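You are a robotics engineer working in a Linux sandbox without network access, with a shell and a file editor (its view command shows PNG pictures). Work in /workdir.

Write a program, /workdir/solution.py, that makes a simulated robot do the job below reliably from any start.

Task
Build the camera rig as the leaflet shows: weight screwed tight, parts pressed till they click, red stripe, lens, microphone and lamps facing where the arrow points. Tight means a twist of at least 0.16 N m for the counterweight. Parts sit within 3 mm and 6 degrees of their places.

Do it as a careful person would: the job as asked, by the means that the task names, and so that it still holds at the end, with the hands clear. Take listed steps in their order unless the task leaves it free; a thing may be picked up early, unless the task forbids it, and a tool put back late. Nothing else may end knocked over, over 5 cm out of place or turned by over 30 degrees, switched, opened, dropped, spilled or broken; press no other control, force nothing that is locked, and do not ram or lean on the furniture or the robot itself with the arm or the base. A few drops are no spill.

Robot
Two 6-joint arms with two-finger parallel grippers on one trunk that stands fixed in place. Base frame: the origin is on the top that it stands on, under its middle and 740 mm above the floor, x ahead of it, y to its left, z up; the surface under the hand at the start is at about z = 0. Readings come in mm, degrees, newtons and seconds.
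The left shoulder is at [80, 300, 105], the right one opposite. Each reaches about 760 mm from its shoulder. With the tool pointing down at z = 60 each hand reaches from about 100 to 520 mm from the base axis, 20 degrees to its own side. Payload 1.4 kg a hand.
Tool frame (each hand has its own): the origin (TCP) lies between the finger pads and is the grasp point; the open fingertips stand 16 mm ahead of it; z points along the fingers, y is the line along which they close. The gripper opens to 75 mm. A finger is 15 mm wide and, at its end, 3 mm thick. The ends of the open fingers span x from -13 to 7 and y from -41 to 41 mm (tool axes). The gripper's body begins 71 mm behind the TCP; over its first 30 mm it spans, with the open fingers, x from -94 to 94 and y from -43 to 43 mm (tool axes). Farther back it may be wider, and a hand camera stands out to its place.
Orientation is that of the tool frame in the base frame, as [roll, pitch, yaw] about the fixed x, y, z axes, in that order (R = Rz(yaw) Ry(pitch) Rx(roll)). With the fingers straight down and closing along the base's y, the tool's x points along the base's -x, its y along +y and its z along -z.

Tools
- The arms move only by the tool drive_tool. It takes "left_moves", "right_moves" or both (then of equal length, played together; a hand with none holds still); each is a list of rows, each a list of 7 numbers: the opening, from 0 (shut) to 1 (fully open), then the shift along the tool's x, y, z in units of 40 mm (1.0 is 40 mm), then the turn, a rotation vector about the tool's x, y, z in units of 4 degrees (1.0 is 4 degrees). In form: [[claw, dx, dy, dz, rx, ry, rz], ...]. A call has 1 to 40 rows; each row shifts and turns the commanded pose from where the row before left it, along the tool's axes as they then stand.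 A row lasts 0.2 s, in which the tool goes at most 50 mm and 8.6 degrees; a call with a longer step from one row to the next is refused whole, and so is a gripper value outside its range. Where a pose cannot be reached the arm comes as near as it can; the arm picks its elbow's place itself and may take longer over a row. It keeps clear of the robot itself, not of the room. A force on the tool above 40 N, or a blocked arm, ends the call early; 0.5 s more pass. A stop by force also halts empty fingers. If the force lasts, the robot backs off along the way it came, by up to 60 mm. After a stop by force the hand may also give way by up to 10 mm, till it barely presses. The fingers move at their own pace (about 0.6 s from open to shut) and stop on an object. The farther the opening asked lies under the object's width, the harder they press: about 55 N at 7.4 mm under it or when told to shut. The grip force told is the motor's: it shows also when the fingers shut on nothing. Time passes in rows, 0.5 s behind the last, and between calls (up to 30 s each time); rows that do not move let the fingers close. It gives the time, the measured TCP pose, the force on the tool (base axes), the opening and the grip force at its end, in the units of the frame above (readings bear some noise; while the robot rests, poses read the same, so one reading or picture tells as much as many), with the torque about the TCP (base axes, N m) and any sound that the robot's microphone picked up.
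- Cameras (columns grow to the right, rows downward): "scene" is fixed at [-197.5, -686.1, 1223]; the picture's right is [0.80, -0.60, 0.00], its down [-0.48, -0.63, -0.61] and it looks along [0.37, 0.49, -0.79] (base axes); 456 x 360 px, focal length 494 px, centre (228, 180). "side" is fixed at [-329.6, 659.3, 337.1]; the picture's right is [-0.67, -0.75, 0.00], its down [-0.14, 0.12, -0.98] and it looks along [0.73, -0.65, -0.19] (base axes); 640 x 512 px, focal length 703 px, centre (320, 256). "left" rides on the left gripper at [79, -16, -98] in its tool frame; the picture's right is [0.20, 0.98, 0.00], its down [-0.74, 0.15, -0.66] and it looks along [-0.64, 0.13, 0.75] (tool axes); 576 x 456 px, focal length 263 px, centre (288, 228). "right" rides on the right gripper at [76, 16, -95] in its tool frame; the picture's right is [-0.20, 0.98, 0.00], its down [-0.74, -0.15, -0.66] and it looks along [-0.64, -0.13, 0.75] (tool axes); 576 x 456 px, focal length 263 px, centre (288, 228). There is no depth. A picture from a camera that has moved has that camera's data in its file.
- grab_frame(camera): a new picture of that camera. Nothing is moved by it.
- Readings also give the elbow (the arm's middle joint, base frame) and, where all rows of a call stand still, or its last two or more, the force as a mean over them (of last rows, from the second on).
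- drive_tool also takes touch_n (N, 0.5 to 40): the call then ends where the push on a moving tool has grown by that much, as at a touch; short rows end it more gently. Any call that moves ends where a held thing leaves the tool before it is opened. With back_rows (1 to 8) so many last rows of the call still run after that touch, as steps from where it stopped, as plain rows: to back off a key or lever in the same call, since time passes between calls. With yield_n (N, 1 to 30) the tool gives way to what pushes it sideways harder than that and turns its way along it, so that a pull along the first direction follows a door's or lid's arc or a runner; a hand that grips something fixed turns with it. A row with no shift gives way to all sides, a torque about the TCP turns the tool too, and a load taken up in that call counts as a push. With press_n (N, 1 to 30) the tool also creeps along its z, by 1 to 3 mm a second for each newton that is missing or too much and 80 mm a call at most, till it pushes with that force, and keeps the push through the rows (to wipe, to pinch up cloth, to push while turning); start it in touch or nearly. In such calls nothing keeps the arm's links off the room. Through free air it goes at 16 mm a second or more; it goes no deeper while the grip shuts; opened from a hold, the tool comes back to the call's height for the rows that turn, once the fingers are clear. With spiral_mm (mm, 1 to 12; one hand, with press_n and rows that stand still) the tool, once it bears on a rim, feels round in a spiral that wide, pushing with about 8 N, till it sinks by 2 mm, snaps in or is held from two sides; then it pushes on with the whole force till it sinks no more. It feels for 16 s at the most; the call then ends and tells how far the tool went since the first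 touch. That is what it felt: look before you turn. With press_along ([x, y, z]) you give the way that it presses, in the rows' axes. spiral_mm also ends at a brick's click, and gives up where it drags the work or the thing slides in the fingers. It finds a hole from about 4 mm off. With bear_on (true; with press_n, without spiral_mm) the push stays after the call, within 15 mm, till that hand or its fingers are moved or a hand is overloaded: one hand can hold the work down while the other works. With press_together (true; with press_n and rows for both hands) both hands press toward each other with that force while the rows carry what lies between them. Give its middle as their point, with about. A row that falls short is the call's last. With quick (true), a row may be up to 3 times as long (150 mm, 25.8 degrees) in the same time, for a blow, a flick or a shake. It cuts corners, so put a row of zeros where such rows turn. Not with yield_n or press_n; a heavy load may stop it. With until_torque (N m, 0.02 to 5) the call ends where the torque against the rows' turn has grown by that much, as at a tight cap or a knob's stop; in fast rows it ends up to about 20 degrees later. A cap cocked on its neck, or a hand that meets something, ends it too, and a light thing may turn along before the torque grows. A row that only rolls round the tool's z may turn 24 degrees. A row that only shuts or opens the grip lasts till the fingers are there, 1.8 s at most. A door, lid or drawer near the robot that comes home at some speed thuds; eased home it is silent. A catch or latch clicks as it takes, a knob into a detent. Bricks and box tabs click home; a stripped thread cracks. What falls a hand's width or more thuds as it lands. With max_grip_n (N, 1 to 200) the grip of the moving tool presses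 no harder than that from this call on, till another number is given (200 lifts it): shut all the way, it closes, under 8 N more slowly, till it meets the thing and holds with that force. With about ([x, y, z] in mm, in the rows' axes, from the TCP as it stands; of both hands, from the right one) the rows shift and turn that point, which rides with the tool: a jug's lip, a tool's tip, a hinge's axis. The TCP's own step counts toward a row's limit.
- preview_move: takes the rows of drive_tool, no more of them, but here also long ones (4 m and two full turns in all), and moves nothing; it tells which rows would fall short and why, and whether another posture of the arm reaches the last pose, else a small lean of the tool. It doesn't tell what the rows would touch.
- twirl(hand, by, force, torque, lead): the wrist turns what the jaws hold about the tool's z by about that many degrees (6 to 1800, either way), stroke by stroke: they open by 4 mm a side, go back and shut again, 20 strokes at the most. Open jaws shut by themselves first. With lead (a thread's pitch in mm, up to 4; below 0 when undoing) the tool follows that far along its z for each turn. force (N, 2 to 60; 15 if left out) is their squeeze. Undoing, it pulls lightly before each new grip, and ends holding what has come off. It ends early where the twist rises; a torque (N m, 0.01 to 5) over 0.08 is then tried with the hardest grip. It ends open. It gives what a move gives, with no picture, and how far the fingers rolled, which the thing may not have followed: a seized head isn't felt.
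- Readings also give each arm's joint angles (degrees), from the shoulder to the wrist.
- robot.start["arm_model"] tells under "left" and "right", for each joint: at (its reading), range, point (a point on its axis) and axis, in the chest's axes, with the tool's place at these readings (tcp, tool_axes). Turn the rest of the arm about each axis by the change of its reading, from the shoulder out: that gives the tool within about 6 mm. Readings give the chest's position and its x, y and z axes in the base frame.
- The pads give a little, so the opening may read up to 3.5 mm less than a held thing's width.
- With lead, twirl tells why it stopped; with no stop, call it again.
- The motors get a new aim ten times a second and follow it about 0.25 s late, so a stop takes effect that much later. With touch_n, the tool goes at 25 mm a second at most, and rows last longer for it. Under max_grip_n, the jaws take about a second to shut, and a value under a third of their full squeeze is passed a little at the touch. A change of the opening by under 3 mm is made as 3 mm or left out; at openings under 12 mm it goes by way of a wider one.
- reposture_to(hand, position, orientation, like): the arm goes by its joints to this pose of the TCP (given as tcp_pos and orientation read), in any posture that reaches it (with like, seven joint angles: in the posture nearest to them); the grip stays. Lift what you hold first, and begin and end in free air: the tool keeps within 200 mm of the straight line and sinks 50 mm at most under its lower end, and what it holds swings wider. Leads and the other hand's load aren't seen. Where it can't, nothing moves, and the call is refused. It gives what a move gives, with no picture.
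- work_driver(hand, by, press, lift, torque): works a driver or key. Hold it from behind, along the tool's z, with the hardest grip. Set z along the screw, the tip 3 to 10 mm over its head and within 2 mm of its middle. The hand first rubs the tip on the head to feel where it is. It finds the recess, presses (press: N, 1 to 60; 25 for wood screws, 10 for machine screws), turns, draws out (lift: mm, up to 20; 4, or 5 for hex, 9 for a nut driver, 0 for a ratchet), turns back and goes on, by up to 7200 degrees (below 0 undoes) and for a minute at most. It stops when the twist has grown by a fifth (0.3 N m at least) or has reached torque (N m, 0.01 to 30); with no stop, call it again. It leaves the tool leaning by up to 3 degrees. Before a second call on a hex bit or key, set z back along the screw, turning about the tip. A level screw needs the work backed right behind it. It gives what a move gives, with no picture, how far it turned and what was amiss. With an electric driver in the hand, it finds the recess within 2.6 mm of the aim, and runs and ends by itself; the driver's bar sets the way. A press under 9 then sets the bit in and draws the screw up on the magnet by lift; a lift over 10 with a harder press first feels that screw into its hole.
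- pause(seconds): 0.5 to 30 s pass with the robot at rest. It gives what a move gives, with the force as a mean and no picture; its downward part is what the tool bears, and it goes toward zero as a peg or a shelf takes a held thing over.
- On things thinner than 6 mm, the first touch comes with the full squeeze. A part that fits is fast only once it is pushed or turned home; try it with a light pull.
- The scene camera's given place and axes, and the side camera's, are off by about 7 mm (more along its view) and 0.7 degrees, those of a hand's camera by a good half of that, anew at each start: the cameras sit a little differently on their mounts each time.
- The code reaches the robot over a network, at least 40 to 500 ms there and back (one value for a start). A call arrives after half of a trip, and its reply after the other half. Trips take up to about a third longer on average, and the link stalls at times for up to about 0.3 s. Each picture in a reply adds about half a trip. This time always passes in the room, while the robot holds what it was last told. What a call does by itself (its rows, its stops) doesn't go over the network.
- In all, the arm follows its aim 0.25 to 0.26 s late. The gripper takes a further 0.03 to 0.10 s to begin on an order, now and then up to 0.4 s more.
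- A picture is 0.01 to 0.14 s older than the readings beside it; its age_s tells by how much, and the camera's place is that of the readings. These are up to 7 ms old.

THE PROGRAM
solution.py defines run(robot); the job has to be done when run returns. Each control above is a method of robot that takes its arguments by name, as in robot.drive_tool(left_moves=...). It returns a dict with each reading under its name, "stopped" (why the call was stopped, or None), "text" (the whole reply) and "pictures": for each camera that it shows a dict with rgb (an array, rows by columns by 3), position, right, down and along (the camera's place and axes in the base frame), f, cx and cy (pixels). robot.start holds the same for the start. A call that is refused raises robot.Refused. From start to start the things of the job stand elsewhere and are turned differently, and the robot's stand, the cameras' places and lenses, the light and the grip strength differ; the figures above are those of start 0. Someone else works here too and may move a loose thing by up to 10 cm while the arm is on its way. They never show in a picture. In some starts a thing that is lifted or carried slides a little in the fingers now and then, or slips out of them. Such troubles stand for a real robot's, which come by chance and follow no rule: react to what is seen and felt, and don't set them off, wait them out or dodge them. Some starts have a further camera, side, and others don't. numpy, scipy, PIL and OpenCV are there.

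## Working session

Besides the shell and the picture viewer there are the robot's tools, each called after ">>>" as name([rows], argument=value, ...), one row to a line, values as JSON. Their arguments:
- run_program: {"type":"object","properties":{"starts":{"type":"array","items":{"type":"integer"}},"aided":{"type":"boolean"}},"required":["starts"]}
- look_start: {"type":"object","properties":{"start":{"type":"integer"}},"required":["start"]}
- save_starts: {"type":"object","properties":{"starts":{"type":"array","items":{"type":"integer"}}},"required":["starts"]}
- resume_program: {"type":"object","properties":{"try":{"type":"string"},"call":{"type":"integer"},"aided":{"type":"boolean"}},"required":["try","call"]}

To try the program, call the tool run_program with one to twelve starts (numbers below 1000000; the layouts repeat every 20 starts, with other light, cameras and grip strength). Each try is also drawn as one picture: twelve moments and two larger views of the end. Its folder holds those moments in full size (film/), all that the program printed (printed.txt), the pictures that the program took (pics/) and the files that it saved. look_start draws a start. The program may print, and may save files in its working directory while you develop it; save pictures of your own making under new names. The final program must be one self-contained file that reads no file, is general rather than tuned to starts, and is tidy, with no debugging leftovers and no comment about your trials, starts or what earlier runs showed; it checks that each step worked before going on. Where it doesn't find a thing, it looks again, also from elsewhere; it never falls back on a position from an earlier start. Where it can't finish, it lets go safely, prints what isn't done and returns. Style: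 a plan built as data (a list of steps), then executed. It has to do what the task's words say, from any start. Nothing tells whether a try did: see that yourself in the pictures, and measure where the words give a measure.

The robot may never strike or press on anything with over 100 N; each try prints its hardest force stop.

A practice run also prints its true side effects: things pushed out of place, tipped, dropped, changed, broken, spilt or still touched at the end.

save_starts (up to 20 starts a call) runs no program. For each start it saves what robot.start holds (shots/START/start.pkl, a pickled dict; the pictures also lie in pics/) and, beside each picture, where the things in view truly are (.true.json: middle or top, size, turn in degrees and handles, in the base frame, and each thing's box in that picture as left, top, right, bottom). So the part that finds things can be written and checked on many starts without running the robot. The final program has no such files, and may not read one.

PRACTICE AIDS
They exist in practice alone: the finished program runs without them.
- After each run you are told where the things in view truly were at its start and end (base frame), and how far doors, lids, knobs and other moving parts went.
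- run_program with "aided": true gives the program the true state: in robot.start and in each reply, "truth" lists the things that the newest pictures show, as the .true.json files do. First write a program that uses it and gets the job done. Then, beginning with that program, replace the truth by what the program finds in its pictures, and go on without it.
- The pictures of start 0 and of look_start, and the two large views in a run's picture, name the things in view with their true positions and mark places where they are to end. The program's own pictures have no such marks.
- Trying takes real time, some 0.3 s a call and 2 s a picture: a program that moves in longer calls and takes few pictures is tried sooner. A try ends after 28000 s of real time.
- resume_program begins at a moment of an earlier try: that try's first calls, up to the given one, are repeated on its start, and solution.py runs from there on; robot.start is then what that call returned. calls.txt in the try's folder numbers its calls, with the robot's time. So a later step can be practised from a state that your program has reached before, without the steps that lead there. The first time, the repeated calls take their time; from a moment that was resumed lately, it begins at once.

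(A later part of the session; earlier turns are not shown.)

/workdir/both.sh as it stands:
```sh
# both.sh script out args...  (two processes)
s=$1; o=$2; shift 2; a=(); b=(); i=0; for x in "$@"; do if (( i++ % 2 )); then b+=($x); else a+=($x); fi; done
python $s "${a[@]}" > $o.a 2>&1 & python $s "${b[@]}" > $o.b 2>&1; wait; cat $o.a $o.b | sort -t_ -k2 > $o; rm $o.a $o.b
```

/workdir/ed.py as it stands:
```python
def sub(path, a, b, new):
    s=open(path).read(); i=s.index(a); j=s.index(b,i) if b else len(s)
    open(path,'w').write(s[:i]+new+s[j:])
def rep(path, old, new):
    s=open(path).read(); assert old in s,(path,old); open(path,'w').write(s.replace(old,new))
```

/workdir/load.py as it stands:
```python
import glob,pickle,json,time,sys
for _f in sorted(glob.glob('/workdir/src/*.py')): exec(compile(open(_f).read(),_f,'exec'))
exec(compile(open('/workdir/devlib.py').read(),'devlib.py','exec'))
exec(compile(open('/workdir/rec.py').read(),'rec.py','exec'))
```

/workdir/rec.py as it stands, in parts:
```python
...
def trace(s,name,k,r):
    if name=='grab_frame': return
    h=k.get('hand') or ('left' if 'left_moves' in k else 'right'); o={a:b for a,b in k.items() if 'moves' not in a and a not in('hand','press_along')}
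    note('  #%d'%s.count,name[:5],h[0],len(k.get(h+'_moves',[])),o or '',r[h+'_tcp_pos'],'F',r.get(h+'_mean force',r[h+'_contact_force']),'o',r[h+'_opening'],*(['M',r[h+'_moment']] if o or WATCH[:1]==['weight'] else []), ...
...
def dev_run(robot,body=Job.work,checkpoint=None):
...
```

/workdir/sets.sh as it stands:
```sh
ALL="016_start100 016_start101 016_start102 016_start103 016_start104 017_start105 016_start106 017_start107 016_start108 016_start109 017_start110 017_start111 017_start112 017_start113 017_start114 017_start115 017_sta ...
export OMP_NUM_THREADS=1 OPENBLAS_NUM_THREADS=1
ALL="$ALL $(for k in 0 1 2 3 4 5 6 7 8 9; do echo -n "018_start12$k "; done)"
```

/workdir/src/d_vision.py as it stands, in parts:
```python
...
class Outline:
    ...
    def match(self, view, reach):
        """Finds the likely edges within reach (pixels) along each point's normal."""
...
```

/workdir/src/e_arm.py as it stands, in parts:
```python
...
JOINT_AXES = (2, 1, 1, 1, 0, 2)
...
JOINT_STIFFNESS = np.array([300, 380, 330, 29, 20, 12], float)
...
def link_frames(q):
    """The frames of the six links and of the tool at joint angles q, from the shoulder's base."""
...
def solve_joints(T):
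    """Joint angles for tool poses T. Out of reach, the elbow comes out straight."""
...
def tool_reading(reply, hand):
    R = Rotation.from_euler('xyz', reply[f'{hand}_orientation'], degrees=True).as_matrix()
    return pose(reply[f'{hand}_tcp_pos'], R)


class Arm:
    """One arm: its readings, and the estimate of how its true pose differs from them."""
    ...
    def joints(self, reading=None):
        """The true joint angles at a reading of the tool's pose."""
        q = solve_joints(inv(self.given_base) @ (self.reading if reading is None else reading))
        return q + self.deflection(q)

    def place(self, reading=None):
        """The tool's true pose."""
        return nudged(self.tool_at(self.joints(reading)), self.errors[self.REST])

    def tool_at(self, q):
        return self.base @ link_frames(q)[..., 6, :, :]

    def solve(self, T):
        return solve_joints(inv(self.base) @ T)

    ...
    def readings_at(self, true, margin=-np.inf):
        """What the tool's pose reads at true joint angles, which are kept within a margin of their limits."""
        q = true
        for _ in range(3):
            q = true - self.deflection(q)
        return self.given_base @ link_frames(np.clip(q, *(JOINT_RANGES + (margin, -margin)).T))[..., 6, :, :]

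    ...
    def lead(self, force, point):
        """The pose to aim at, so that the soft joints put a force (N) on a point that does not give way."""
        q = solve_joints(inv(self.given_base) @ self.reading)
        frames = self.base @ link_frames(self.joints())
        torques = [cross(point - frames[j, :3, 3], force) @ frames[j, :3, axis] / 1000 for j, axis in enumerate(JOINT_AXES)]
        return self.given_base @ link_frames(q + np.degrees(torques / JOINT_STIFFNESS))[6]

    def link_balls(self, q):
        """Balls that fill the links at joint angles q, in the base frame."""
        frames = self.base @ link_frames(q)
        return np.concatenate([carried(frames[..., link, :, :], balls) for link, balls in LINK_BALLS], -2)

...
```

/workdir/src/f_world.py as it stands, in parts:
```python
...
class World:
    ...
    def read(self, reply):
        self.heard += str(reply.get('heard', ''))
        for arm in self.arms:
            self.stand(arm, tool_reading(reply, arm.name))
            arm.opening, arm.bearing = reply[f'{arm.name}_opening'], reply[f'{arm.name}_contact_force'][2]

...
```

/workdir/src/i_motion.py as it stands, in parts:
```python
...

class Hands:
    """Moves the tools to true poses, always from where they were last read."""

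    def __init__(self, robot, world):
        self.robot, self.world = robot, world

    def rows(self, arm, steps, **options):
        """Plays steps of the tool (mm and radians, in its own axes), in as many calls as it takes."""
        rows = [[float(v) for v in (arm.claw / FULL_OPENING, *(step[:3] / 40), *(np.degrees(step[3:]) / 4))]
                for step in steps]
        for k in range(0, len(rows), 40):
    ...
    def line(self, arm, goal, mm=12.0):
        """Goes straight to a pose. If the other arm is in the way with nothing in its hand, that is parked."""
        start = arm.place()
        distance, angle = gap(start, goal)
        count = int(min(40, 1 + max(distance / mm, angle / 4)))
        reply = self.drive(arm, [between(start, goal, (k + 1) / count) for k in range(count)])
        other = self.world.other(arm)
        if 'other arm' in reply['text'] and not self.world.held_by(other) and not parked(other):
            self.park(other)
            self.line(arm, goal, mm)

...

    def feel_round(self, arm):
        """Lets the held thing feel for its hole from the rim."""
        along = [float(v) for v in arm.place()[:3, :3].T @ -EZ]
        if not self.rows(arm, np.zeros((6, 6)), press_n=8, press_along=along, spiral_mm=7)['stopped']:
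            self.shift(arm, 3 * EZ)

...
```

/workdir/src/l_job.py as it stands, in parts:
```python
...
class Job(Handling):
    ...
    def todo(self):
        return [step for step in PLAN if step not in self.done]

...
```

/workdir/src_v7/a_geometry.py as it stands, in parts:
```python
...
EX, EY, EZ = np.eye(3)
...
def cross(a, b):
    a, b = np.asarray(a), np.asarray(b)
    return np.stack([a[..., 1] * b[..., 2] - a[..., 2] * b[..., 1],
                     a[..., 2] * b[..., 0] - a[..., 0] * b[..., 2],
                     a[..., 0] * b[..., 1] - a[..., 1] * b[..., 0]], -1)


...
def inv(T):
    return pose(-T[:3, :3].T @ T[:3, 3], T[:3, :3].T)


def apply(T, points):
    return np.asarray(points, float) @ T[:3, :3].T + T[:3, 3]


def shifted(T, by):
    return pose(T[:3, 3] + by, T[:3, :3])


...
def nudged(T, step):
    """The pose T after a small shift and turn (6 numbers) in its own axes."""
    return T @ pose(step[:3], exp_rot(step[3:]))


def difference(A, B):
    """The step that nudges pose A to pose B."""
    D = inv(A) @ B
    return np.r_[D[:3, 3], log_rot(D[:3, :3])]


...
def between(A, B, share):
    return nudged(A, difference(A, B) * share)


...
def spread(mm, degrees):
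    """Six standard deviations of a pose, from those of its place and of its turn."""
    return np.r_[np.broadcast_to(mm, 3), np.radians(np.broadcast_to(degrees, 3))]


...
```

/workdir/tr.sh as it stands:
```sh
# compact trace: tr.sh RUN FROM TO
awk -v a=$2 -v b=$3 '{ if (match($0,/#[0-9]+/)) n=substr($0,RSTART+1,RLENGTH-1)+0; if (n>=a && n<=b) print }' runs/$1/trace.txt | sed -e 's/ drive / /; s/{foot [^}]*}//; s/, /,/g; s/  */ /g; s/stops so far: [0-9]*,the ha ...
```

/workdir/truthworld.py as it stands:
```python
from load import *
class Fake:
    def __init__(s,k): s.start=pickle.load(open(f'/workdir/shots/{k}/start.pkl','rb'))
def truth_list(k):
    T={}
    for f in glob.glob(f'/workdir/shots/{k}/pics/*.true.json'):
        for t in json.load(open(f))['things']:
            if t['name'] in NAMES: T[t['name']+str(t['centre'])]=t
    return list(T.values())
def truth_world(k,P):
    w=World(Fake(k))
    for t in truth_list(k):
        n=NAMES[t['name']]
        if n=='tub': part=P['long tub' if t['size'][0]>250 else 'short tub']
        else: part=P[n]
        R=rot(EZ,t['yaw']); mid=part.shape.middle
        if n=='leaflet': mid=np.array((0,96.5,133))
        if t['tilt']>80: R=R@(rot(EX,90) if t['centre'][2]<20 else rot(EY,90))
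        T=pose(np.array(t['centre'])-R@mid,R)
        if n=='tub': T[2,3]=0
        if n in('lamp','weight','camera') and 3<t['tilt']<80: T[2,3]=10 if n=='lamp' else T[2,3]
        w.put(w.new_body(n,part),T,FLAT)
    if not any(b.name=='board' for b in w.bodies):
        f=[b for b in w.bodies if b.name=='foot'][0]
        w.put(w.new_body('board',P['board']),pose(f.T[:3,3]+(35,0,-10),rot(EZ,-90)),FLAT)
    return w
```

```bash
cd /workdir; grep -H "SETBACK" runs/01[6-9]_*/trace.txt runs/02*/trace.txt | sed -e 's/.*SETBACK #[0-9]* //' | sed -e 's/[0-9.]* mm/X mm/' | sort | uniq -c | sort -rn; ls runs/021_start158 | head -20; cat rec.py | head -120
```

```text
     19 Setback('no way was found to bring the second lamp')
     15 Setback('no way was found to bring the counterweight')
     11 Setback('the fingers shut to X mm on the filter')
     10 Miss('the rail did not go over its peg')
      8 Setback('the counterweight was not found')
      6 Setback('the left arm was stopped on its way')
      5 Setback('the weight is not where it was')
      4 Setback('the second filter did not stay at its seat')
      4 Miss('the weight did not go over its stud')
      3 Setback('the fingers shut to X mm on the lamp')
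      3 Setback('no way was found to bring the first filter')
      2 Setback('the weight slipped out of the fingers')
      2 Setback('the lamp slipped out of the fingers')
      2 Setback('the fingers shut to X mm on the weight')
      2 Setback('the camera is not where it was')
      2 Setback('the camera did not click')
      2 Setback('no clear way for the right arm')
      2 Refused('1.0013333333333332 is not a number from 0 to 1')
      1 Setback('there is no clear way for the left arm')
      1 Setback('the rail is not where it was')
      1 Setback('the microphone is not where it was')
      1 Setback('the left arm did not get where it was sent')
      1 Setback('the filter slipped out of the fingers')
      1 Setback('the filter is not where it was')
      1 Setback('the column slipped out of the fingers')
      1 Miss('the right arm did not get where it was sent')
      1 Miss('the lamp did not go over its peg')
      1 Miss('the filter did not go into its slot')
      1 Miss('the camera did not go over its peg')
calls.txt
checks.pkl
ck_135.pkl
ck_163.pkl
ck_196.pkl
ck_290.pkl
ck_342.pkl
ck_371.pkl
ck_40.pkl
ck_418.pkl
ck_484.pkl
ck_528.pkl
ck_570.pkl
ck_577.pkl
ck_62.pkl
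film
film.png
log.pkl
pics
printed.txt

class Recorder:
    def __init__(s,robot,start=None,count=0):
        s.r=robot; s.start=start or robot.start; s.Refused=robot.Refused; s.log=[('start',{},s.start)]; s.count=count; s.truth={}
    def __getattr__(s,name):
        def f(**k):
            s.count+=1
            r=getattr(s.r,name)(**k); s.log.append((name,k,r))
            if TRACE: trace(s,name,k,r)
            return r
        return f
    def save(s): pickle.dump(s.log,open('log.pkl','wb'))
TRACE=True; LINES=[]; CHECKS=[]
def note(*a): LINES.append(' '.join(str(x) for x in a))
def say(*a): note(*a); print(*a)
USUAL=('clock','left_','right_','left joints','right joints','chest ','truth')
def extra(r): return ' | '.join(l for l in r['text'].split('\n') if l.strip() and not l.startswith(USUAL))[:300]
WATCH=[]
def watch(r,h):
    out=''
    for n in filter(None,WATCH):
        c=[t for t in r.get('truth') or [] if NAMES.get(t['name'])==n]
        if c:
            t=min(c,key=lambda t:norm(np.subtract(t['centre'],r[h+'_tcp_pos']))); out+=' {%s %d %d %d y%d t%d}'%(n[:4],*t['centre'],t['yaw'],t['tilt'])
    return out
def trace(s,name,k,r):
    if name=='grab_frame': return
    h=k.get('hand') or ('left' if 'left_moves' in k else 'right'); o={a:b for a,b in k.items() if 'moves' not in a and a not in('hand','press_along')}
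    note('  #%d'%s.count,name[:5],h[0],len(k.get(h+'_moves',[])),o or '',r[h+'_tcp_pos'],'F',r.get(h+'_mean force',r[h+'_contact_force']),'o',r[h+'_opening'],*(['M',r[h+'_moment']] if o or WATCH[:1]==['weight'] else []),extra(r).replace('; the commanded pose is now the measured one','').replace('stopped in row','STOP'),watch(r,h))
def snapshot(job):
    w=job.world; key={id(p):k for k,p in job.parts.items()}
    def grip(a):
        return next(((k,p.grips.index(a.grip)) for k,p in job.parts.items() if a.grip in p.grips),None)
    return dict(start=w.robot.start,count=w.robot.count,cov=w.cov.copy(),arms=[{k:(v.copy() if hasattr(v,'copy') else v) for k,v in a.__dict__.items() if k!='grip'} for a in w.arms],
        grips=[grip(a) for a in w.arms],done=[PLAN.index(s) for s in job.done],screwed=job.screwed,heard=w.heard,rounds=job.eyes.rounds,doubted={w.bodies.index(b):T for b,T in w.doubted.items()},
        bodies=[(b.name,key[id(b.part)],None if b.T is None else b.T.copy(),None if b.parent is None else w.members.index(b.parent)) for b in w.bodies],fitted={k:w.bodies.index(b) for k,b in job.fitted.items()})
def restore(job,d):
    w=job.world; w.bodies=[]; w.members=w.members[:2]; w.cov=w.cov[:72,:72]
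    for a,x,g in zip(w.arms,d['arms'],d.get('grips',[None]*2)): a.__dict__.update(x); a.grip=g and job.parts[g[0]].grips[g[1]]
    for n,k,T,p in d['bodies']: w.new_body(n,job.parts[k]).T=T
    for b,(n,k,T,p) in zip(w.bodies,d['bodies']): b.parent=None if p is None else w.members[p]
    w.cov=d['cov']; job.fitted={k:w.bodies[i] for k,i in d['fitted'].items()}; job.foot,job.board,job.stand=w.bodies[:3]
    job.screwed=d.get('screwed',0); w.heard=d.get('heard',''); job.done=[PLAN[i] for i in d.get('done',[0])]; job.eyes.rounds=d.get('rounds',1); w.doubted={w.bodies[i]:T for i,T in d.get('doubted',{}).items()}
def instrument(job,marks=True):
    w=job.world; fit=w.fit
    def traced(view,hinted=(),ignored=()):
        doubtful=[b for b in w.known() if b.held and b not in ignored]; before={b:b.T for b in doubtful}; shown=fit(view,hinted,ignored)
        if job.done: note('  #%d look'%w.robot.count,view.arm.name[0],' '.join('%s:%.0f/%.2f'%(b.name[:4],*v) for b,v in shown.items() if v[0]>8),*['| d%s %s'%(b.name[:4],dd(difference(before[b],b.T)).round(1).tolist()) for b in doubtful])
        return shown
    w.fit=traced
    check=job.eyes.check
    def traced_check(arms,bodies,*a,**k):
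        before={b:b.T for b in bodies}; d=snapshot(job); d.pop('start'); CHECKS.append((d,[w.arms.index(a) for a in arms],[w.bodies.index(b) for b in bodies]))
        try: return check(arms,bodies,*a,**k)
        finally:
            tr=w.robot.log[-1][2].get('truth') or []
            for b in bodies:
                c=[t for t in tr if NAMES.get(t['name'])==b.name]; t=min(c,key=lambda t:norm(b.middle()-t['centre'])) if c else None
                note('     CHECK',b.name,'moved',dd(difference(before[b],b.T)).round(1).tolist(),'est',np.r_[b.middle(),rpy(b.place())[3:]].round(1).tolist(),*(['true',t['centre'],'y',t['yaw'],'t',t['tilt']] if t else []))
    job.eyes.check=traced_check
    enter=job.enter
    def traced_enter(body,base,T,depth,arms):
        enter(body,base,T,depth,arms); note('     ENTERED',dd(difference(base.place()@T,body.place())).round(1).tolist(),'of',depth)
    job.enter=traced_enter
    def wrap(name,after=None):
        f=getattr(job,name)
        def g(*a):
            if a and isinstance(a[0],Step): WATCH[:]=[a[0].kind,'foot']; note('STEP',a[0].action,a[0].name,'#%d'%w.robot.count)
            elif len(a)==1 or name=='put_away' and a: note(' LEG',name,a[0].name,'#%d'%w.robot.count)
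            elif a:
                leg=a[1]; WATCH[0:1]=[a[0].name]
                note(' LEG',name,a[0].name,leg.arm.name,'grip',list(dict.fromkeys(a[0].part.grips)).index(leg.grip),'tilt %.0f cost %.1f'%(angle_between(leg.hold[:3,2],-EZ),leg.cost),'last'*leg.last,'#%d'%w.robot.count)
            else: note('RECOVER #%d'%w.robot.count,[b.name for b in w.doubted])
            try: r=f(*a)
            except Exception as e:
                if not a or isinstance(a[0],Step): note('SETBACK #%d'%w.robot.count,repr(e))
                raise
            if name in('find','recover'): note('WORLD',' '.join('%s%s'%(b.name[:4],np.r_[b.middle(),rpy(b.place())[3:]].round().astype(int).tolist() if b.found else '?') for b in w.bodies))
            if marks and (not a or isinstance(a[0],Step)):
                d=snapshot(job); d['done']+=[PLAN.index(s) for s in a]; pickle.dump(d,open('ck_%d.pkl'%w.robot.count,'wb')); note('CHECKPOINT #%d'%w.robot.count)
            return r
        setattr(job,name,g)
    for name in ('find','mount','tighten','press','slide','inspect','take','put_down','hand_over','line_up','recover','press_on_top','put_away'): wrap(name)
def dev_run(robot,body=Job.work,checkpoint=None):
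    import traceback
    d=pickle.load(open(checkpoint,'rb')) if checkpoint else None; t0=time.time()
    robot=Recorder(robot,*((d['start'],d['count']) if d else ())); job=Job(robot)
    if d: restore(job,d); job.world.read(robot.pause(seconds=0.5))
    instrument(job)
    try: body(job)
    except Exception: say(traceback.format_exc()[-900:])
    say('calls',robot.count,'cpu %.0f wall %.0f'%(time.process_time(),time.time()-t0))
    pickle.dump(CHECKS,open('checks.pkl','wb')); robot.save(); open('trace.txt','w').write('\n'.join(LINES)+'\n')
```

```bash
cd /workdir; cat > t86.py <<'EOF'
import pickle,glob,numpy as np,re
np.set_printoptions(precision=2,suppress=True,linewidth=160)
S=[];P=[]
for d in sorted(glob.glob('runs/02[01]_*')+glob.glob('runs/019_*')):
    cks=sorted(glob.glob(d+'/ck_*.pkl'),key=lambda f:int(re.findall(r'ck_(\d+)',f)[0]))
    if not cks: continue
    s=pickle.load(open(cks[-1],'rb'))
    for a in s['arms']: S.append(a['errors'][6:12]); P.append(a['errors'][12:18])
S=np.array(S);P=np.array(P)
print(len(S)); print('SAG',S.mean(0),S.std(0)); print('PLAY',P.mean(0),P.std(0))
EOF
python t86.py; cat > t87.py <<'EOF'
import glob,re,numpy as np
for f in sorted(glob.glob('runs/01[6-9]_*/trace.txt')+glob.glob('runs/02*/trace.txt')):
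    L=open(f).read().split('\n')
    for i,l in enumerate(L):
        if 'LEG press_on_top' in l:
            rows=[]
            for m in L[i+1:]:
                if m.startswith(('STEP','SETB','CHECKP')): break
                g=re.match(r'\s+#\d+ drive (\w) (\d+)\s+\[(.*?)\] F \[(.*?)\].*\{came (-?\d+) (-?\d+) (-?\d+) y(-?\d+) t(\d+)\}',m)
                if g: rows.append((g[1],int(g[2]),np.array(eval(g[3])),np.array(eval(g[4])),np.array([int(g[k]) for k in (5,6,7)]),int(g[9]),'snap' in m))
            pr=[r for r in rows if r[1]==2]
            if not pr: continue
            k=next((j for j,r in enumerate(pr) if r[6]),len(pr))
            a,b=pr[0],pr[max(k-1,0)]
            print(f[5:17],l.split()[2],a[0],'at',a[2].round(),'n',k,'snap' if k<len(pr) else 'NO','d',(b[2]-a[2]).round(1),'F',np.mean([r[3] for r in pr[max(k-3,0):k]],0).round(0),'body',b[4]-a[4],'t',b[5])
EOF
python t87.py
```

```text
62
SAG [0.   0.04 0.02 0.22 0.27 0.02] [0.   0.01 0.03 0.05 0.11 0.02]
PLAY [0.   0.03 0.   0.11 0.12 0.07] [0.   0.06 0.01 0.1  0.04 0.07]
018_start120 camera r at [304. -73. 237.] n 21 NO d [  6.5   1.5 -15.4] F [-8. -6. 30.] body [4 1 2] t 6
018_start120 camera l at [297. -73. 245.] n 15 snap d [  1.6  -3.2 -11.9] F [-2.  7. 18.] body [ 0 -1  0] t 1
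018_start121 camera l at [308.  42. 223.] n 14 snap d [  3.   -2.4 -11.6] F [-2.  5. 19.] body [ 1 -1  0] t 1
018_start122 camera l at [307. -49. 238.] n 14 snap d [  0.   -2.3 -10.8] F [-3.  7. 17.] body [ 1 -1  0] t 1
018_start123 camera l at [318. -42. 227.] n 23 snap d [  2.5  -1.5 -17.2] F [-7. 13. 29.] body [ 2 -1  0] t 2
018_start124 camera r at [246. -14. 250.] n 13 snap d [  1.5   1.3 -11. ] F [-5. -5. 17.] body [1 0 0] t 1
018_start125 camera l at [307.  28. 228.] n 13 snap d [  2.8  -1.8 -10.8] F [-3.  5. 17.] body [ 1 -1  0] t 1
018_start127 camera r at [296.  36. 250.] n 14 snap d [  0.2   1.4 -12.1] F [-4. -7. 18.] body [1 1 0] t 1
018_start128 camera l at [304. 138. 231.] n 11 snap d [ 4.  -1.  -9.9] F [-4.  5. 18.] body [ 2 -1  0] t 2
018_start129 camera r at [ 235. -501.  238.] n 14 snap d [ 68.  528.6  -5.2] F [-4.  6. 18.] body [ 1 -1  0] t 1
019_start130 camera l at [302.  21. 235.] n 14 snap d [  0.7  -0.4 -11.6] F [-3.  3. 18.] body [ 1 -1  0] t 1
019_start131 camera l at [301. -70. 242.] n 16 snap d [  0.5  -0.3 -13.9] F [-3.  4. 18.] body [ 1 -1  0] t 1
019_start132 camera r at [301. -70. 241.] n 13 snap d [  1.5   0.9 -10.9] F [-2. -4. 17.] body [1 0 0] t 1
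019_start133 camera l at [302.  31. 243.] n 14 snap d [  1.3  -0.5 -10.7] F [-3.  4. 17.] body [ 2 -1  0] t 1
019_start134 camera l at [251. -17. 237.] n 14 snap d [  0.7   0.3 -12. ] F [-3.  3. 18.] body [1 0 0] t 1
019_start135 camera r at [302. -73. 235.] n 14 snap d [  1.   -0.1 -11.4] F [-4. -3. 18.] body [1 1 0] t 1
019_start136 camera r at [ 296. -168.  242.] n 13 snap d [  1.1   1.3 -11.8] F [-4. -2. 16.] body [2 0 1] t 3
019_start137 camera l at [302.  31. 237.] n 14 snap d [  0.8  -0.1 -12.9] F [-2.  4. 17.] body [1 0 0] t 1
019_start138 camera l at [ 306. -163.  245.] n 25 snap d [ -0.5  -0.9 -19.1] F [-3.  5. 19.] body [ 0 -2  0] t 1
019_start139 camera l at [303. -16. 239.] n 16 snap d [  0.4  -0.7 -12.6] F [-3.  4. 18.] body [ 1 -1  0] t 1
020_start140 camera l at [299. -75. 244.] n 16 snap d [  0.5   0.5 -12.6] F [-2.  5. 18.] body [ 1 -1  0] t 1
020_start141 camera l at [309.  42. 222.] n 14 snap d [  0.3  -0.9 -11.4] F [-2.  4. 19.] body [ 1 -1  0] t 1
020_start142 camera l at [307. -50. 239.] n 17 snap d [ -0.9  -0.3 -14.1] F [-3.  5. 19.] body [ 1 -1  0] t 1
020_start143 camera l at [318. -41. 227.] n 19 snap d [  1.9  -1.9 -14.8] F [-3.  5. 20.] body [ 0 -1  0] t 1
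020_start144 camera r at [246. -15. 250.] n 14 snap d [  0.2   1.3 -12.3] F [-3. -3. 18.] body [1 0 0] t 1
020_start147 camera l at [302.  36. 239.] n 14 snap d [  1.   -0.3 -11.7] F [-2.  4. 17.] body [ 1 -1  0] t 1
020_start150 camera l at [302.  22. 236.] n 15 snap d [  1.3  -1.3 -12.4] F [-4.  4. 18.] body [ 1 -1  0] t 1
021_start152 camera r at [301. -67. 245.] n 13 snap d [ 0.4  1.9 -9.5] F [-4. -3. 17.] body [1 1 0] t 1
021_start158 camera r at [ 301. -160.  251.] n 21 NO d [  2.7   4.4 -13.1] F [-6. -4. 25.] body [3 1 2] t 5
021_start158 camera r at [ 302. -160.  251.] n 15 snap d [  1.3   2.  -10.6] F [-4. -2. 18.] body [2 0 1] t 2
021_start162 camera l at [306. -49. 238.] n 16 snap d [  0.1  -0.4 -13.5] F [-3.  4. 19.] body [ 1 -1  0] t 1
021_start163 camera l at [318. -40. 229.] n 18 snap d [  2.   -1.6 -15.4] F [-3.  5. 17.] body [ 1 -1  0] t 1
021_start165 camera l at [309.  30. 229.] n 14 snap d [  1.7  -1.2 -10.8] F [-1.  4. 18.] body [ 1 -1  0] t 1
021_start166 camera l at [298.  72. 238.] n 14 snap d [  1.2  -0.1 -12.6] F [-5.  2. 19.] body [ 1 -2  0] t 1
021_start168 camera l at [307. 140. 229.] n 12 snap d [ 1.4  0.  -9.3] F [-4.  3. 18.] body [ 1 -1  0] t 1
021_start169 camera l at [303.  30. 243.] n 14 snap d [  0.1  -0.9 -10.9] F [-2.  5. 17.] body [ 1 -1  0] t 1
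021_start171 camera l at [300. -69. 242.] n 17 snap d [  1.3  -0.4 -14.4] F [-3.  4. 19.] body [ 1 -1  0] t 1
```

```bash
cd /workdir; cat cal.py; cat > t88.py <<'EOF'
import cal,sys,pickle
from fake import *
np.set_printoptions(precision=1,suppress=True,linewidth=200)
run,a,b=sys.argv[1],int(sys.argv[2]),int(sys.argv[3])
log=pickle.load(open(f'runs/{run}/log.pkl','rb'))
h='left' if 'left_moves' in log[a+1][1] else 'right'
arm=Arm(h,log[0][2]); T0=tool_reading(log[a][2],h); C=T0.copy()
q0=solve_joints(inv(arm.given_base)@T0); print('q',q0,'tool z',T0[:3,2].round(2))
for k in range(a+1,b+1):
    n,kw,r=log[k]
    for row in kw[h+'_moves']: C=nudged(C,np.r_[np.array(row[1:4])*40,np.radians(np.array(row[4:])*4)])
    T=tool_reading(r,h)
    qc,q=solve_joints(inv(arm.given_base)@np.array([C,T]))
    print(k,'read',(T-T0)[:3,3],np.degrees(Rotation.from_matrix(T[:3,:3]@T0[:3,:3].T).as_rotvec()),'cmd',(C-T0)[:3,3],np.degrees(Rotation.from_matrix(C[:3,:3]@T0[:3,:3].T).as_rotvec()),'dq',qc-q,'F',r[h+'_contact_force'],'M',r[h+'_moment'])
EOF
python t88.py 021_start158 225 245
```

```text
from load import *
import os
_P=[]
_mp=make_parts
def cached_parts():
    import hashlib
    h=hashlib.md5(b''.join(open(f'/workdir/src/{n}.py','rb').read() for n in('b_shapes','c_parts'))).hexdigest()[:8]; f=f'/workdir/v/parts_{h}.pkl'
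    if not _P:
        if not os.path.exists(f): pickle.dump(_mp(),open(f,'wb'))
        _P.append(pickle.load(open(f,'rb')))
    return _P[0]
import load; load.make_parts=cached_parts
def calibrated(run):
    r=Replay(run); job=Job(Recorder(r)); w=job.world; V=survey_views(r,w); f=f'/workdir/v/cal_{run}.pkl'
    if os.path.exists(f): restore(job,pickle.load(open(f,'rb'))); job.eyes.place_cameras(V)
    else: job.eyes.calibrate(V,job.foot,job.board); pickle.dump(snapshot(job),open(f,'wb'))
    return job,V,r
def show(job,V,body):
    F=Finder(job.world,V,body)
    for rough,T in itertools.islice(F.sites(),5):
        m,f=F.best([*F.upright(T,2),*(F.toppled(T,4) if F.loose else ())]); print('  site',apply(T,body.shape.middle).round(),'rough %.0f'%rough,'->',np.r_[apply(f[0],body.shape.middle),rpy(f[0])[3:]].round(),'len %.0f share %.2f agree %.2f rate %.0f merit %.0f'%(f[1],f[2],F.agreement(f[0]),F.rate(f[0][None])[0],m))
def world_line(w): return ' '.join('%s%s'%(b.name[:4],np.r_[b.middle(),rpy(b.place())[3:]].round().astype(int).tolist() if b.found else '?') for b in w.bodies)
q [ 45.3 -26.9  94.5  74.2  10.5 -78.9] tool z [ 0.6  0.3 -0.8]
226 read [ 1.3  0.3 -1.5] [ 0.2 -0.3 -0.1] cmd [ 0.5 -0.  -3. ] [ 0.  -0.  -0.1] dq [ 0.  -0.   0.1  0.2 -0.1  0.1] F [-0.1, 0.7, 3.6] M [0.03, 0.09, 0.04]
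227 read [ 2.1  0.  -2.2] [ 0.5 -0.9 -0.2] cmd [ 0.1 -0.3 -6. ] [-0.   0.1 -0.1] dq [ 0.1  0.3  0.1  0.8 -0.2  0.2] F [-2.9, 0.5, 7.1] M [0.0, 0.08, 0.04]
228 read [ 2.   0.2 -2.7] [ 0.7 -0.9 -0.3] cmd [-1.6 -0.6 -9. ] [-0.4  0.9 -0. ] dq [ 0.2  0.6 -0.1  1.6 -0.4  0.2] F [-3.2, 0.1, 8.0] M [-0.06, 0.13, 0.06]
229 read [ 1.4  1.4 -3. ] [ 0.3 -0.4 -0.1] cmd [ -4.1  -1.3 -12. ] [-1.   2.1  0.1] dq [-0.1  0.5  0.2  2.1 -0.8  0.4] F [-2.6, -2.5, 4.3] M [0.04, 0.02, 0.09]
230 read [ 1.6  1.  -3.4] [ 0.5 -0.2 -0.3] cmd [ -6.4  -2.7 -14.9] [-1.3  3.1  0.1] dq [ 0.   0.5  0.3  2.9 -1.1  0.4] F [-4.2, -0.9, 5.8] M [0.03, 0.03, 0.04]
231 read [ 1.4  0.8 -3.8] [ 0.7 -0.2  0.1] cmd [ -8.8  -3.8 -17.9] [-1.7  3.9  0.2] dq [ 0.3  0.8  0.1  3.8 -0.8  0.9] F [-2.9, -0.1, 9.9] M [-0.01, 0.08, 0.0]
232 read [ 1.6  1.6 -4.9] [0.5 0.2 0.1] cmd [-10.9  -4.8 -20.8] [-2.2  4.6  0.1] dq [ 0.5  0.6  0.4  4.3 -0.7  1.1] F [-1.6, -0.4, 10.2] M [0.02, 0.05, 0.02]
233 read [ 1.8  1.9 -6.5] [0.4 0.  0.1] cmd [-12.4  -5.7 -23.7] [-2.4  4.8 -0. ] dq [ 0.5  0.4  0.6  4.6 -0.8  1.4] F [-4.2, -0.7, 8.6] M [0.08, 0.0, -0.04]
234 read [ 2.   2.1 -7. ] [ 0.7 -0.6  0. ] cmd [-13.6  -6.4 -26.7] [-2.4  5.  -0.1] dq [ 0.3  0.5  0.6  5.2 -1.2  1.4] F [-1.7, -0.8, 13.3] M [0.08, 0.1, 0.06]
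235 read [ 1.5  2.2 -7.8] [ 0.8 -0.6 -0.3] cmd [-15.4  -7.  -29.5] [-2.5  5.7 -0.1] dq [ 0.1  0.6  0.7  5.7 -1.9  1.2] F [-4.6, -1.6, 11.4] M [0.02, -0.03, -0.03]
236 read [ 1.9  2.  -8.3] [ 0.9 -0.8 -0.4] cmd [-16.9  -7.6 -32.4] [-2.6  6.4  0. ] dq [-0.   0.8  0.6  6.4 -2.5  1.2] F [-5.0, -1.0, 13.7] M [0.0, 0.02, 0.04]
237 read [ 2.6  2.1 -8.9] [ 0.9 -0.8 -0.2] cmd [-18.8  -8.  -35.2] [-2.8  7.2  0.1] dq [ 0.1  0.8  0.6  7.1 -2.7  1.6] F [-7.4, -1.6, 14.4] M [0.07, -0.01, -0.05]
238 read [ 2.8  2.6 -9.2] [ 1.1 -0.7 -0.3] cmd [-21.   -8.5 -38. ] [-2.9  7.9  0.1] dq [ 0.2  0.7  1.   7.4 -2.9  1.7] F [-4.2, -2.9, 15.7] M [0.09, 0.07, 0.1]
239 read [  2.5   2.4 -10.2] [ 1.1 -0.7 -0.2] cmd [-23.2  -9.  -40.7] [-3.1  8.6  0.2] dq [ 0.3  0.8  1.   7.9 -3.1  2. ] F [-2.1, -1.7, 16.9] M [0.05, 0.06, 0.0]
240 read [  2.    3.1 -11.8] [ 1.1 -0.9 -0.1] cmd [-25.   -9.5 -43.5] [-3.2  9.1  0.2] dq [ 0.1  1.   0.7  8.6 -3.5  2.1] F [-3.3, -2.6, 20.7] M [0.11, 0.08, 0.1]
241 read [  3.    2.6 -12.2] [ 1.4 -1.  -0.5] cmd [-26.2 -10.1 -46.4] [-3.3  9.5  0.1] dq [ 0.3  1.   0.9  9.1 -3.7  2.1] F [-5.6, -3.5, 19.7] M [0.12, 0.11, 0.1]
242 read [  3.    3.2 -12.3] [ 1.6 -1.3 -0.5] cmd [-28.5 -10.5 -49. ] [-3.5 10.3  0.3] dq [ 0.1  1.2  0.8 10.  -4.3  2.1] F [-4.5, -2.6, 24.2] M [0.15, 0.16, 0.09]
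243 read [  3.5   3.1 -12.6] [ 1.5 -1.1 -0.7] cmd [-30.9 -11.  -51.7] [-3.7 11.2  0.3] dq [ 0.3  1.1  1.2 10.4 -4.7  2.2] F [-5.8, -2.8, 23.6] M [0.19, -0.02, 0.11]
244 read [  3.7   2.9 -13. ] [ 1.6 -1.2 -0.6] cmd [-33.3 -11.6 -54.3] [-3.9 11.9  0.4] dq [ 0.5  1.2  1.2 11.  -5.   2.5] F [-8.5, -4.8, 22.8] M [0.22, -0.03, -0.02]
245 read [  2.7   4.4 -13.1] [ 1.5 -1.4 -0.4] cmd [-35.8 -12.  -56.8] [-4.1 12.6  0.5] dq [-0.   1.3  1.2 11.6 -5.7  2.6] F [-4.3, -4.7, 28.5] M [0.15, 0.11, 0.13]
```

```bash
cd /workdir; cat x7.py x8.py; grep -n "lead(" src/*.py; sed -n 1,60p src/a_geometry.py | grep -n "def \|^[A-Z]"; grep -n -A8 "def difference\|def nudged\|def spread" src/a_geometry.py
```

```text
def run(robot): dev_run(robot,lambda job:([job.hands.follow(arm, [arm.joints(), HOME, mirrored(arm, PARKED)]) for arm in job.world.arms],job.eyes.look_round()))
def run(robot):
    import zlib
    h=zlib.crc32(robot.start['pictures']['left']['rgb'].tobytes())
    kind=['filter','column','camera','microphone','lamp','filter','rail','microphone','column'][h%9]
    def body(job):
        follow=job.hands.follow; state={'done':False}; say('practice drop of',kind)
        def dropping(arm,corners):
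            held=job.world.held_by(arm)
            if held and held.name==kind and not state['done'] and gap(arm.tool_at(corners[0]),arm.tool_at(corners[-1]))[0]>60:
                state['done']=True; note('PRACTICE DROP #%d'%job.world.robot.count)
                mid=corners[0]+0.45*(corners[1]-corners[0]); follow(arm,[corners[0],mid])
                job.hands.grip(arm,min(arm.opening+14,75)); job.hands.rows(arm,np.zeros((3,6))); job.hands.line(arm,arm.place()@pose(-25*EZ)); job.hands.grip(arm,0)
            follow(arm,corners)
        job.hands.follow=dropping
        job.work()
    dev_run(robot,body)
src/e_arm.py:207:    def lead(self, force, point):
src/i_motion.py:84:        give = difference(arm.reading, arm.lead(-EZ, point))
11:EX, EY, EZ = np.eye(3)
14:def unit(v):
19:def norm(v):
23:def cross(a, b):
30:def exp_rot(w):
35:def log_rot(R):
40:def rot(axis, degrees):
44:def angle_between(a, b):
48:def turn_between(a, b):
54:def pose(p=(0, 0, 0), R=None):
79:def nudged(T, step):
80-    """The pose T after a small shift and turn (6 numbers) in its own axes."""
81-    return T @ pose(step[:3], exp_rot(step[3:]))
82-
83-
84:def difference(A, B):
85-    """The step that nudges pose A to pose B."""
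86-    D = inv(A) @ B
87-    return np.r_[D[:3, 3], log_rot(D[:3, :3])]
88-
89-
90-def gap(A, B):
91-    """Distance (mm) and angle (degrees) between two poses."""
92-    d = difference(A, B)
--
109:def spread(mm, degrees):
110-    """Six standard deviations of a pose, from those of its place and of its turn."""
111-    return np.r_[np.broadcast_to(mm, 3), np.radians(np.broadcast_to(degrees, 3))]
112-
113-
114-def freedom(T, frame, deviations):
115-    """The covariance of a step of the pose T, from deviations along and about the axes of another frame."""
116-    A = adjoint(inv(T) @ frame)
117-    return A @ np.diag(np.square(deviations)) @ A.T
```

```bash
cd /workdir; cp -r src src_v8; cat > /tmp/e.py <<'EOF'
import sys; sys.path.insert(0,'/workdir')
from ed import *
sub('src/e_arm.py','    def lead(self, force, point):','    def link_balls(', '''    def give(self, point):
        """Degrees that the joints give for each newton upward on a point: in their gears, unread, and in all."""
        frames = self.base @ link_frames(self.joints())
        torques = np.array([cross(point - T[:3, 3], EZ) @ T[:3, axis] / 1000 for T, axis in zip(frames, JOINT_AXES)])
        unread = self.errors[self.SAG] * torques
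        return unread, unread + np.degrees(torques / JOINT_STIFFNESS)

''')
sub('src/i_motion.py','        start = arm.place()\n        down = difference(','    def feel_round(', '''        start, sent, drift = arm.tool_at(arm.joints()), arm.reading, np.zeros(6)
        unread, give = arm.give(point)

        def sinking(T):
            return (point - apply(T @ inv(start), point))[2]

        softness, aimed, sunk, load = -sinking(arm.tool_at(arm.joints() + give)), 0.0, 0.0, 0.0
        while load < newtons and sunk < mm and not enough():
            aimed, force = aimed + 3, max(min(2 * load - 4, load), 0)
            goal = nudged(shifted(start, (force * softness - aimed) * EZ), drift)
            aim = arm.readings_at(arm.solve(goal) - force * give)
            if self.rows(arm, [difference(sent, aim) / 2] * 2)['stopped']:
                return
            sent, tool = aim, arm.tool_at(arm.joints() + force * unread)
            sunk = sinking(tool)
            load = (aimed - sunk) / softness
            drift = np.clip(drift + 0.6 * difference(tool, shifted(start, -sunk * EZ)), -MOST_DRIFT, MOST_DRIFT)
        if load > 3:
            eased = arm.readings_at(arm.solve(shifted(start, -sunk * EZ)))
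            self.rows(arm, list(map(difference, *[[between(sent, eased, (k + j) / 4) for k in range(4)] for j in (0, 1)])))

''')
rep('src/i_motion.py','\n\nclass Hands:','\nMOST_DRIFT = spread(4, 1.5)\n\n\nclass Hands:')
EOF
python /tmp/e.py; sed -n 1,12p src/i_motion.py; grep -n -A5 "def between" src/a_geometry.py
cat > x9.py <<'EOF'
def run(robot):
    def body(job):
        for step in job.todo()[:3]:
            getattr(job,step.action)(step); job.done.append(step)
    dev_run(robot,body,'/workdir/runs/021_start158/ck_196.pkl')
EOF
bash build.sh x9.py; python t23.py 0
```

```text
# ---------------------------------------------------------------- moving the hands

MOST_DRIFT = spread(4, 1.5)


class Hands:
    """Moves the tools to true poses, always from where they were last read."""

    def __init__(self, robot, world):
        self.robot, self.world = robot, world
96:def between(A, B, share):
97-    return nudged(A, difference(A, B) * share)
98-
99-
100-def adjoint(T):
101-    """Maps a step in the axes of T to the same step in the outer frame."""
0 364 717 81
```

```bash
cd /workdir; cat > /tmp/e.py <<'EOF'
import sys; sys.path.insert(0,'/workdir')
from ed import *
sub('src/i_motion.py','            self.rows(arm, list(map(difference, *[[','    def feel_round(', '''            aims = [between(sent, eased, k / 4) for k in range(5)]
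            self.rows(arm, list(map(difference, aims, aims[1:])))

''')
EOF
python /tmp/e.py; bash build.sh x9.py; sed -n 78,108p src/i_motion.py
```

```text
        return self.rows(arm, [np.zeros(6)], **options)

    def push(self, arm, point, newtons, mm, enough=lambda: False):
        """Takes a point on the tool straight down, by mm at most, until it bears with a force or enough(); eases off.

        The force is told from how far the soft joints trail their aim. What they give aside is made up for."""
        start, sent, drift = arm.tool_at(arm.joints()), arm.reading, np.zeros(6)
        unread, give = arm.give(point)

        def sinking(T):
            return (point - apply(T @ inv(start), point))[2]

        softness, aimed, sunk, load = -sinking(arm.tool_at(arm.joints() + give)), 0.0, 0.0, 0.0
        while load < newtons and sunk < mm and not enough():
            aimed, force = aimed + 3, max(min(2 * load - 4, load), 0)
            goal = nudged(shifted(start, (force * softness - aimed) * EZ), drift)
            aim = arm.readings_at(arm.solve(goal) - force * give)
            if self.rows(arm, [difference(sent, aim) / 2] * 2)['stopped']:
                return
            sent, tool = aim, arm.tool_at(arm.joints() + force * unread)
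            sunk = sinking(tool)
            load = (aimed - sunk) / softness
            drift = np.clip(drift + 0.6 * difference(tool, shifted(start, -sunk * EZ)), -MOST_DRIFT, MOST_DRIFT)
        if load > 3:
            eased = arm.readings_at(arm.solve(shifted(start, -sunk * EZ)))
            aims = [between(sent, eased, k / 4) for k in range(5)]
            self.rows(arm, list(map(difference, aims, aims[1:])))

    def feel_round(self, arm):
        """Lets the held thing feel for its hole from the rim."""
        along = [float(v) for v in arm.place()[:3, :3].T @ -EZ]
```

>>> resume_program(try="021_start158", call=196, aided=true)

```text
start 158: the program ran to its end; ended at 545 s after 51 calls; force stops 0; side effects: none; picture: runs/022_start158/film.png
truly, at the start (base frame, mm): rig foot middle [325.0, -168.0, 28.0], turned -90.0 degrees; lamp filter middle [279.0, -457.0, 49.0], turned -90.0 degrees; lamp filter middle [329.0, -458.0, 49.0], turned -90.0 degrees; counterweight middle [242.0, -311.0, 26.0], turned 28.0 degrees; column middle [275.0, -27.0, 65.0], turned -90.0 degrees; cross rail middle [472.0, -168.0, 24.0], turned -90.0 degrees; camera middle [220.0, 67.0, 47.0], turned -14.0 degrees; microphone middle [344.0, 87.0, 33.0], turned -117.0 degrees; video lamp middle [396.0, -516.0, 58.0], turned 75.0 degrees; video lamp middle [596.0, -511.0, 35.0], turned -59.0 degrees; blue tea towel middle [437.0, 377.0, 20.0], its own corners [[512.0, 285.0, 12.0], [474.0, 481.0, 5.0], [358.0, 475.0, 22.0], [354.0, 284.0, 44.0]], 25% lying open; towel tub middle [433.0, 375.0, 30.0], turned -90.0 degrees; filter stand middle [304.0, -458.0, 18.0], turned -90.0 degrees; green napkin middle [434.0, -678.0, 20.0], its own corners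 [[363.0, -766.0, 6.0], [509.0, -758.0, 6.0], [512.0, -622.0, 7.0], [354.0, -628.0, 5.0]], 27% lying open; camera rig leaflet middle [632.0, 55.0, 133.0], turned -90.0 degrees; napkin tub middle [433.0, -745.0, 30.0], turned -90.0 degrees
truly, at the end (base frame, mm): rig foot middle [325.0, -167.0, 28.0], turned -90.0 degrees; lamp filter middle [279.0, -457.0, 49.0], turned -90.0 degrees; lamp filter middle [329.0, -458.0, 49.0], turned -90.0 degrees; counterweight middle [387.0, -167.0, 43.0], turned -15.0 degrees; column middle [310.0, -167.0, 82.0], turned -178.0 degrees; cross rail middle [310.0, -167.0, 141.0], turned -89.0 degrees; camera middle [291.0, -167.0, 180.0], turned -89.0 degrees; microphone middle [433.0, 101.0, 33.0], turned -151.0 degrees; video lamp middle [396.0, -516.0, 58.0], turned 75.0 degrees; video lamp middle [596.0, -511.0, 35.0], turned -59.0 degrees; prep board middle [360.0, -167.0, 5.0], turned -90.0 degrees; towel tub middle [433.0, 375.0, 30.0], turned -90.0 degrees; blue tea towel middle [437.0, 377.0, 20.0], its own corners [[512.0, 285.0, 12.0], [474.0, 481.0, 5.0], [358.0, 475.0, 22.0], [354.0, 284.0, 44.0]], 25% lying open; camera rig leaflet middle [632.0, 55.0, 133.0], turned -90.0 degrees
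step)
    ~~~~~~~~~~~~~~~~~~~~~~~~^^^^^^
  File "solution.py", line 2869, in g
    try: r=f(*a)
           ~^^^^
  File "solution.py", line 2635, in press
    body, leg, arms = self.fetch(step)
                      ~~~~~~~~~~^^^^^^
  File "solution.py", line 2518, in fetch
    self.take(body, leg)
    ~~~~~~~~~^^^^^^^^^^^
  File "solution.py", line 2869, in g
    try: r=f(*a)
           ~^^^^
  File "solution.py", line 2291, in take
    if self.reach(body, leg):
       ~~~~~~~~~~^^^^^^^^^^^
  File "solution.py", line 2251, in reach
    self.eyes.check([arm], [body])
    ~~~~~~~~~~~~~~~^^^^^^^^^^^^^^^
  File "solution.py", line 2849, in traced_check
    try: return check(arms,bodies,*a,**k)
                ~~~~~^^^^^^^^^^^^^^^^^^^^
  File "solution.py", line 1858, in check
    raise Setback(f'the {gone[0].name} is not where it was')
<run_path>.Setback: the microphone is not where it was

calls 247 cpu 21 wall 85
```

```bash
cd /workdir; grep -n "press_on_top" runs/022_start158/trace.txt; bash tr.sh 022_start158 221 246 160; sed -i 's/log\[0\]\[2\]); T0/log[0][2]); off=int(sys.argv[4]) if len(sys.argv)>4 else 0; T0/' t88.py; python t88.py 022_start158 30 44
```

```text
50: LEG press_on_top camera #223
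 #221 l 4 [308.0,-98.2,240.9] F [0.9,-1.1,-1.0] o 63.6 {came 291 -168 181 y-89 t0} 
 #222 look l foot:41/1.00 boar:129/1.00 rail:9/1.00 came:129/0.95 lamp:14/0.84 lamp:54/1.00 weig:56/0.80
 #223 look r foot:213/0.97 boar:151/0.93 colu:66/0.59 rail:189/0.98 came:152/0.92 weig:21/0.72
 #223 look l foot:41/1.00 boar:129/1.00 rail:9/1.00 came:133/0.96 lamp:14/0.84 lamp:54/1.00 weig:55/0.79
 #223 look r foot:213/0.97 boar:151/0.94 colu:66/0.60 rail:189/0.98 came:149/0.93 weig:21/0.72
 CHECK foot moved [0.0,-0.3,-0.0,0.0,-0.0,0.1] est [320.2,-176.6,27.2,-0.0,0.0,-90.2] true [325.0,-167.0,28.0] y -90.0 t 0
 LEG press_on_top camera #223
 #224 l 28 [232.3,506.2,241.1] F [0.9,0.5,1.1] o 63.6 {came 291 -168 181 y-89 t0} 
 #225 r 37 [302.2,-159.4,275.0] F [1.0,0.4,2.7] o 0.0 {came 291 -168 181 y-89 t0} 
 #226 look r foot:98/1.00 boar:152/0.99 came:193/0.98 weig:46/0.65
 #226 look r foot:98/1.00 boar:152/0.99 came:193/0.98 weig:44/0.64
 CHECK foot moved [0.2,0.2,-0.0,-0.0,-0.0,-0.1] est [320.4,-176.8,27.1,-0.1,0.0,-90.2] true [325.0,-167.0,28.0] y -90.0 t 0
 #227 r 6 [301.3,-158.7,254.8] F [0.5,-0.1,2.2] o 0.0 {came 291 -168 181 y-89 t0} 
 #228 r 2 [302.2,-159.2,252.4] F [0.7,0.8,1.2] o 0.0 {came 291 -168 181 y-89 t0} 
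 #229 r 2 [301.2,-159.0,249.5] F [0.6,-0.7,3.8] o 0.0 {came 291 -168 181 y-89 t0} 
 #230 r 2 [301.9,-158.2,249.2] F [-1.2,0.3,5.7] o 0.0 {came 291 -167 181 y-89 t0} 
 #231 r 2 [302.5,-159.0,248.5] F [-3.5,-2.3,7.2] o 0.0 {came 291 -167 182 y-89 t0} 
 #232 r 2 [302.3,-158.7,248.2] F [-2.8,0.2,7.0] o 0.0 {came 291 -167 181 y-89 t0} 
 #233 r 2 [301.7,-157.3,247.7] F [-1.6,-1.4,8.6] o 0.0 {came 291 -167 181 y-89 t0} 
 #234 r 2 [301.6,-157.6,247.5] F [-1.4,-0.6,9.1] o 0.0 {came 291 -167 181 y-89 t0} 
 #235 r 2 [301.2,-157.7,246.9] F [-0.6,0.2,11.1] o 0.0 {came 291 -167 181 y-89 t0} 
 #236 r 2 [301.2,-158.2,246.4] F [-1.5,1.4,10.4] o 0.0 {came 291 -167 181 y-89 t0} 
 #237 r 2 [301.2,-158.3,245.4] F [-2.2,1.4,11.0] o 0.0 {came 291 -167 181 y-89 t0} 
 #238 r 2 [301.0,-158.4,243.9] F [-1.4,2.1,11.0] o 0.0 {came 291 -168 181 y-89 t0} 
 #239 r 2 [301.5,-158.3,243.0] F [-4.2,0.7,11.1] o 0.0 {came 291 -168 181 y-89 t0} 
 #240 r 2 [301.2,-158.3,242.5] F [-2.2,-0.1,15.5] o 0.0 {came 292 -168 181 y-89 t0} 
 #241 r 2 [301.0,-158.1,241.9] F [-4.3,1.2,16.8] o 0.0 {came 292 -168 181 y-89 t1} 
 #242 r 2 [301.6,-158.3,241.2] F [-4.3,0.2,15.4] o 0.0 {came 292 -168 181 y-89 t1} 
 #243 r 2 [300.2,-158.1,238.6] F [-4.9,0.1,18.4] o 0.0 heard: snap {came 291 -167 180 y-89 t1} 
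 #244 r 4 [302.9,-159.2,248.0] F [-4.1,-0.9,0.8] o 0.0 {came 291 -167 180 y-89 t0} 
 #245 r 3 [301.6,-159.1,270.5] F [-1.9,-1.3,-3.1] o 0.0 {came 291 -167 180 y-89 t0} 
CHECKPOINT #245
STEP press microphone #245
 LEG take microphone right grip 0 tilt 45 cost 3.1 last #245
 #246 r 33 [293.1,127.0,94.7] F [-0.8,-4.8,-1.5] o 47.2 {micr 433 101 33 y-151 t0} Traceback (most recent call last):
  File "/workdir/t88.py", line 7, in <module>
    arm=Arm(h,log[0][2]); off=int(sys.argv[4]) if len(sys.argv)>4 else 0; T0=tool_reading(log[a][2],h); C=T0.copy()
                                                                             ~~~~~~~~~~~~^^^^^^^^^^^^^
  File "/workdir/src/e_arm.py", line 111, in tool_reading
    R = Rotation.from_euler('xyz', reply[f'{hand}_orientation'], degrees=True).as_matrix()
                                   ~~~~~^^^^^^^^^^^^^^^^^^^^^^^
KeyError: 'right_orientation'
```

```bash
cd /workdir; cat t26.py; . ./sets.sh; time bash both.sh t26.py v/s_new.txt $ALL; wc v/s_new.txt v/s_old.txt
```

```text
from cal import *
cv2.setNumThreads(1)
_s=Finder.search; STAT=[]
def search(self,g):
    r=_s(self,g)
    if r: _,l,s=self.polish(r[0],np.diag(spread(.1,.1)**2)); STAT.append((self.body.name,l,s,self.agreement(r[0]),apply(r[0],self.part.shape.middle)))
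    return r
Finder.search=search
for run in sys.argv[1:]:
    job,V,r=calibrated(run); w=job.world; E=job.eyes; t=time.time(); STAT.clear()
    E.rounds=1; E.look_round=lambda: V; E.calibrate=lambda *a:None; job.find(PLAN[0])
    pickle.dump(snapshot(job),open(f'v/found_{run}.pkl','wb')); pickle.dump(STAT,open(f'v/stat_{run}.pkl','wb'))
    print(run,'%.0f'%(time.time()-t),compare(w,r.truth(),True),'|',' '.join('%s:%.0f/%.2f/%.2f'%(n[:4],l,s,a) for n,l,s,a,_ in STAT if (s<.8 or a<.4) and ' ' not in n and n!='leaflet'),flush=True)
Still running in the background as job /tmp/bash_jobs.1000/dd2a600137d4 (pid 30977).
```

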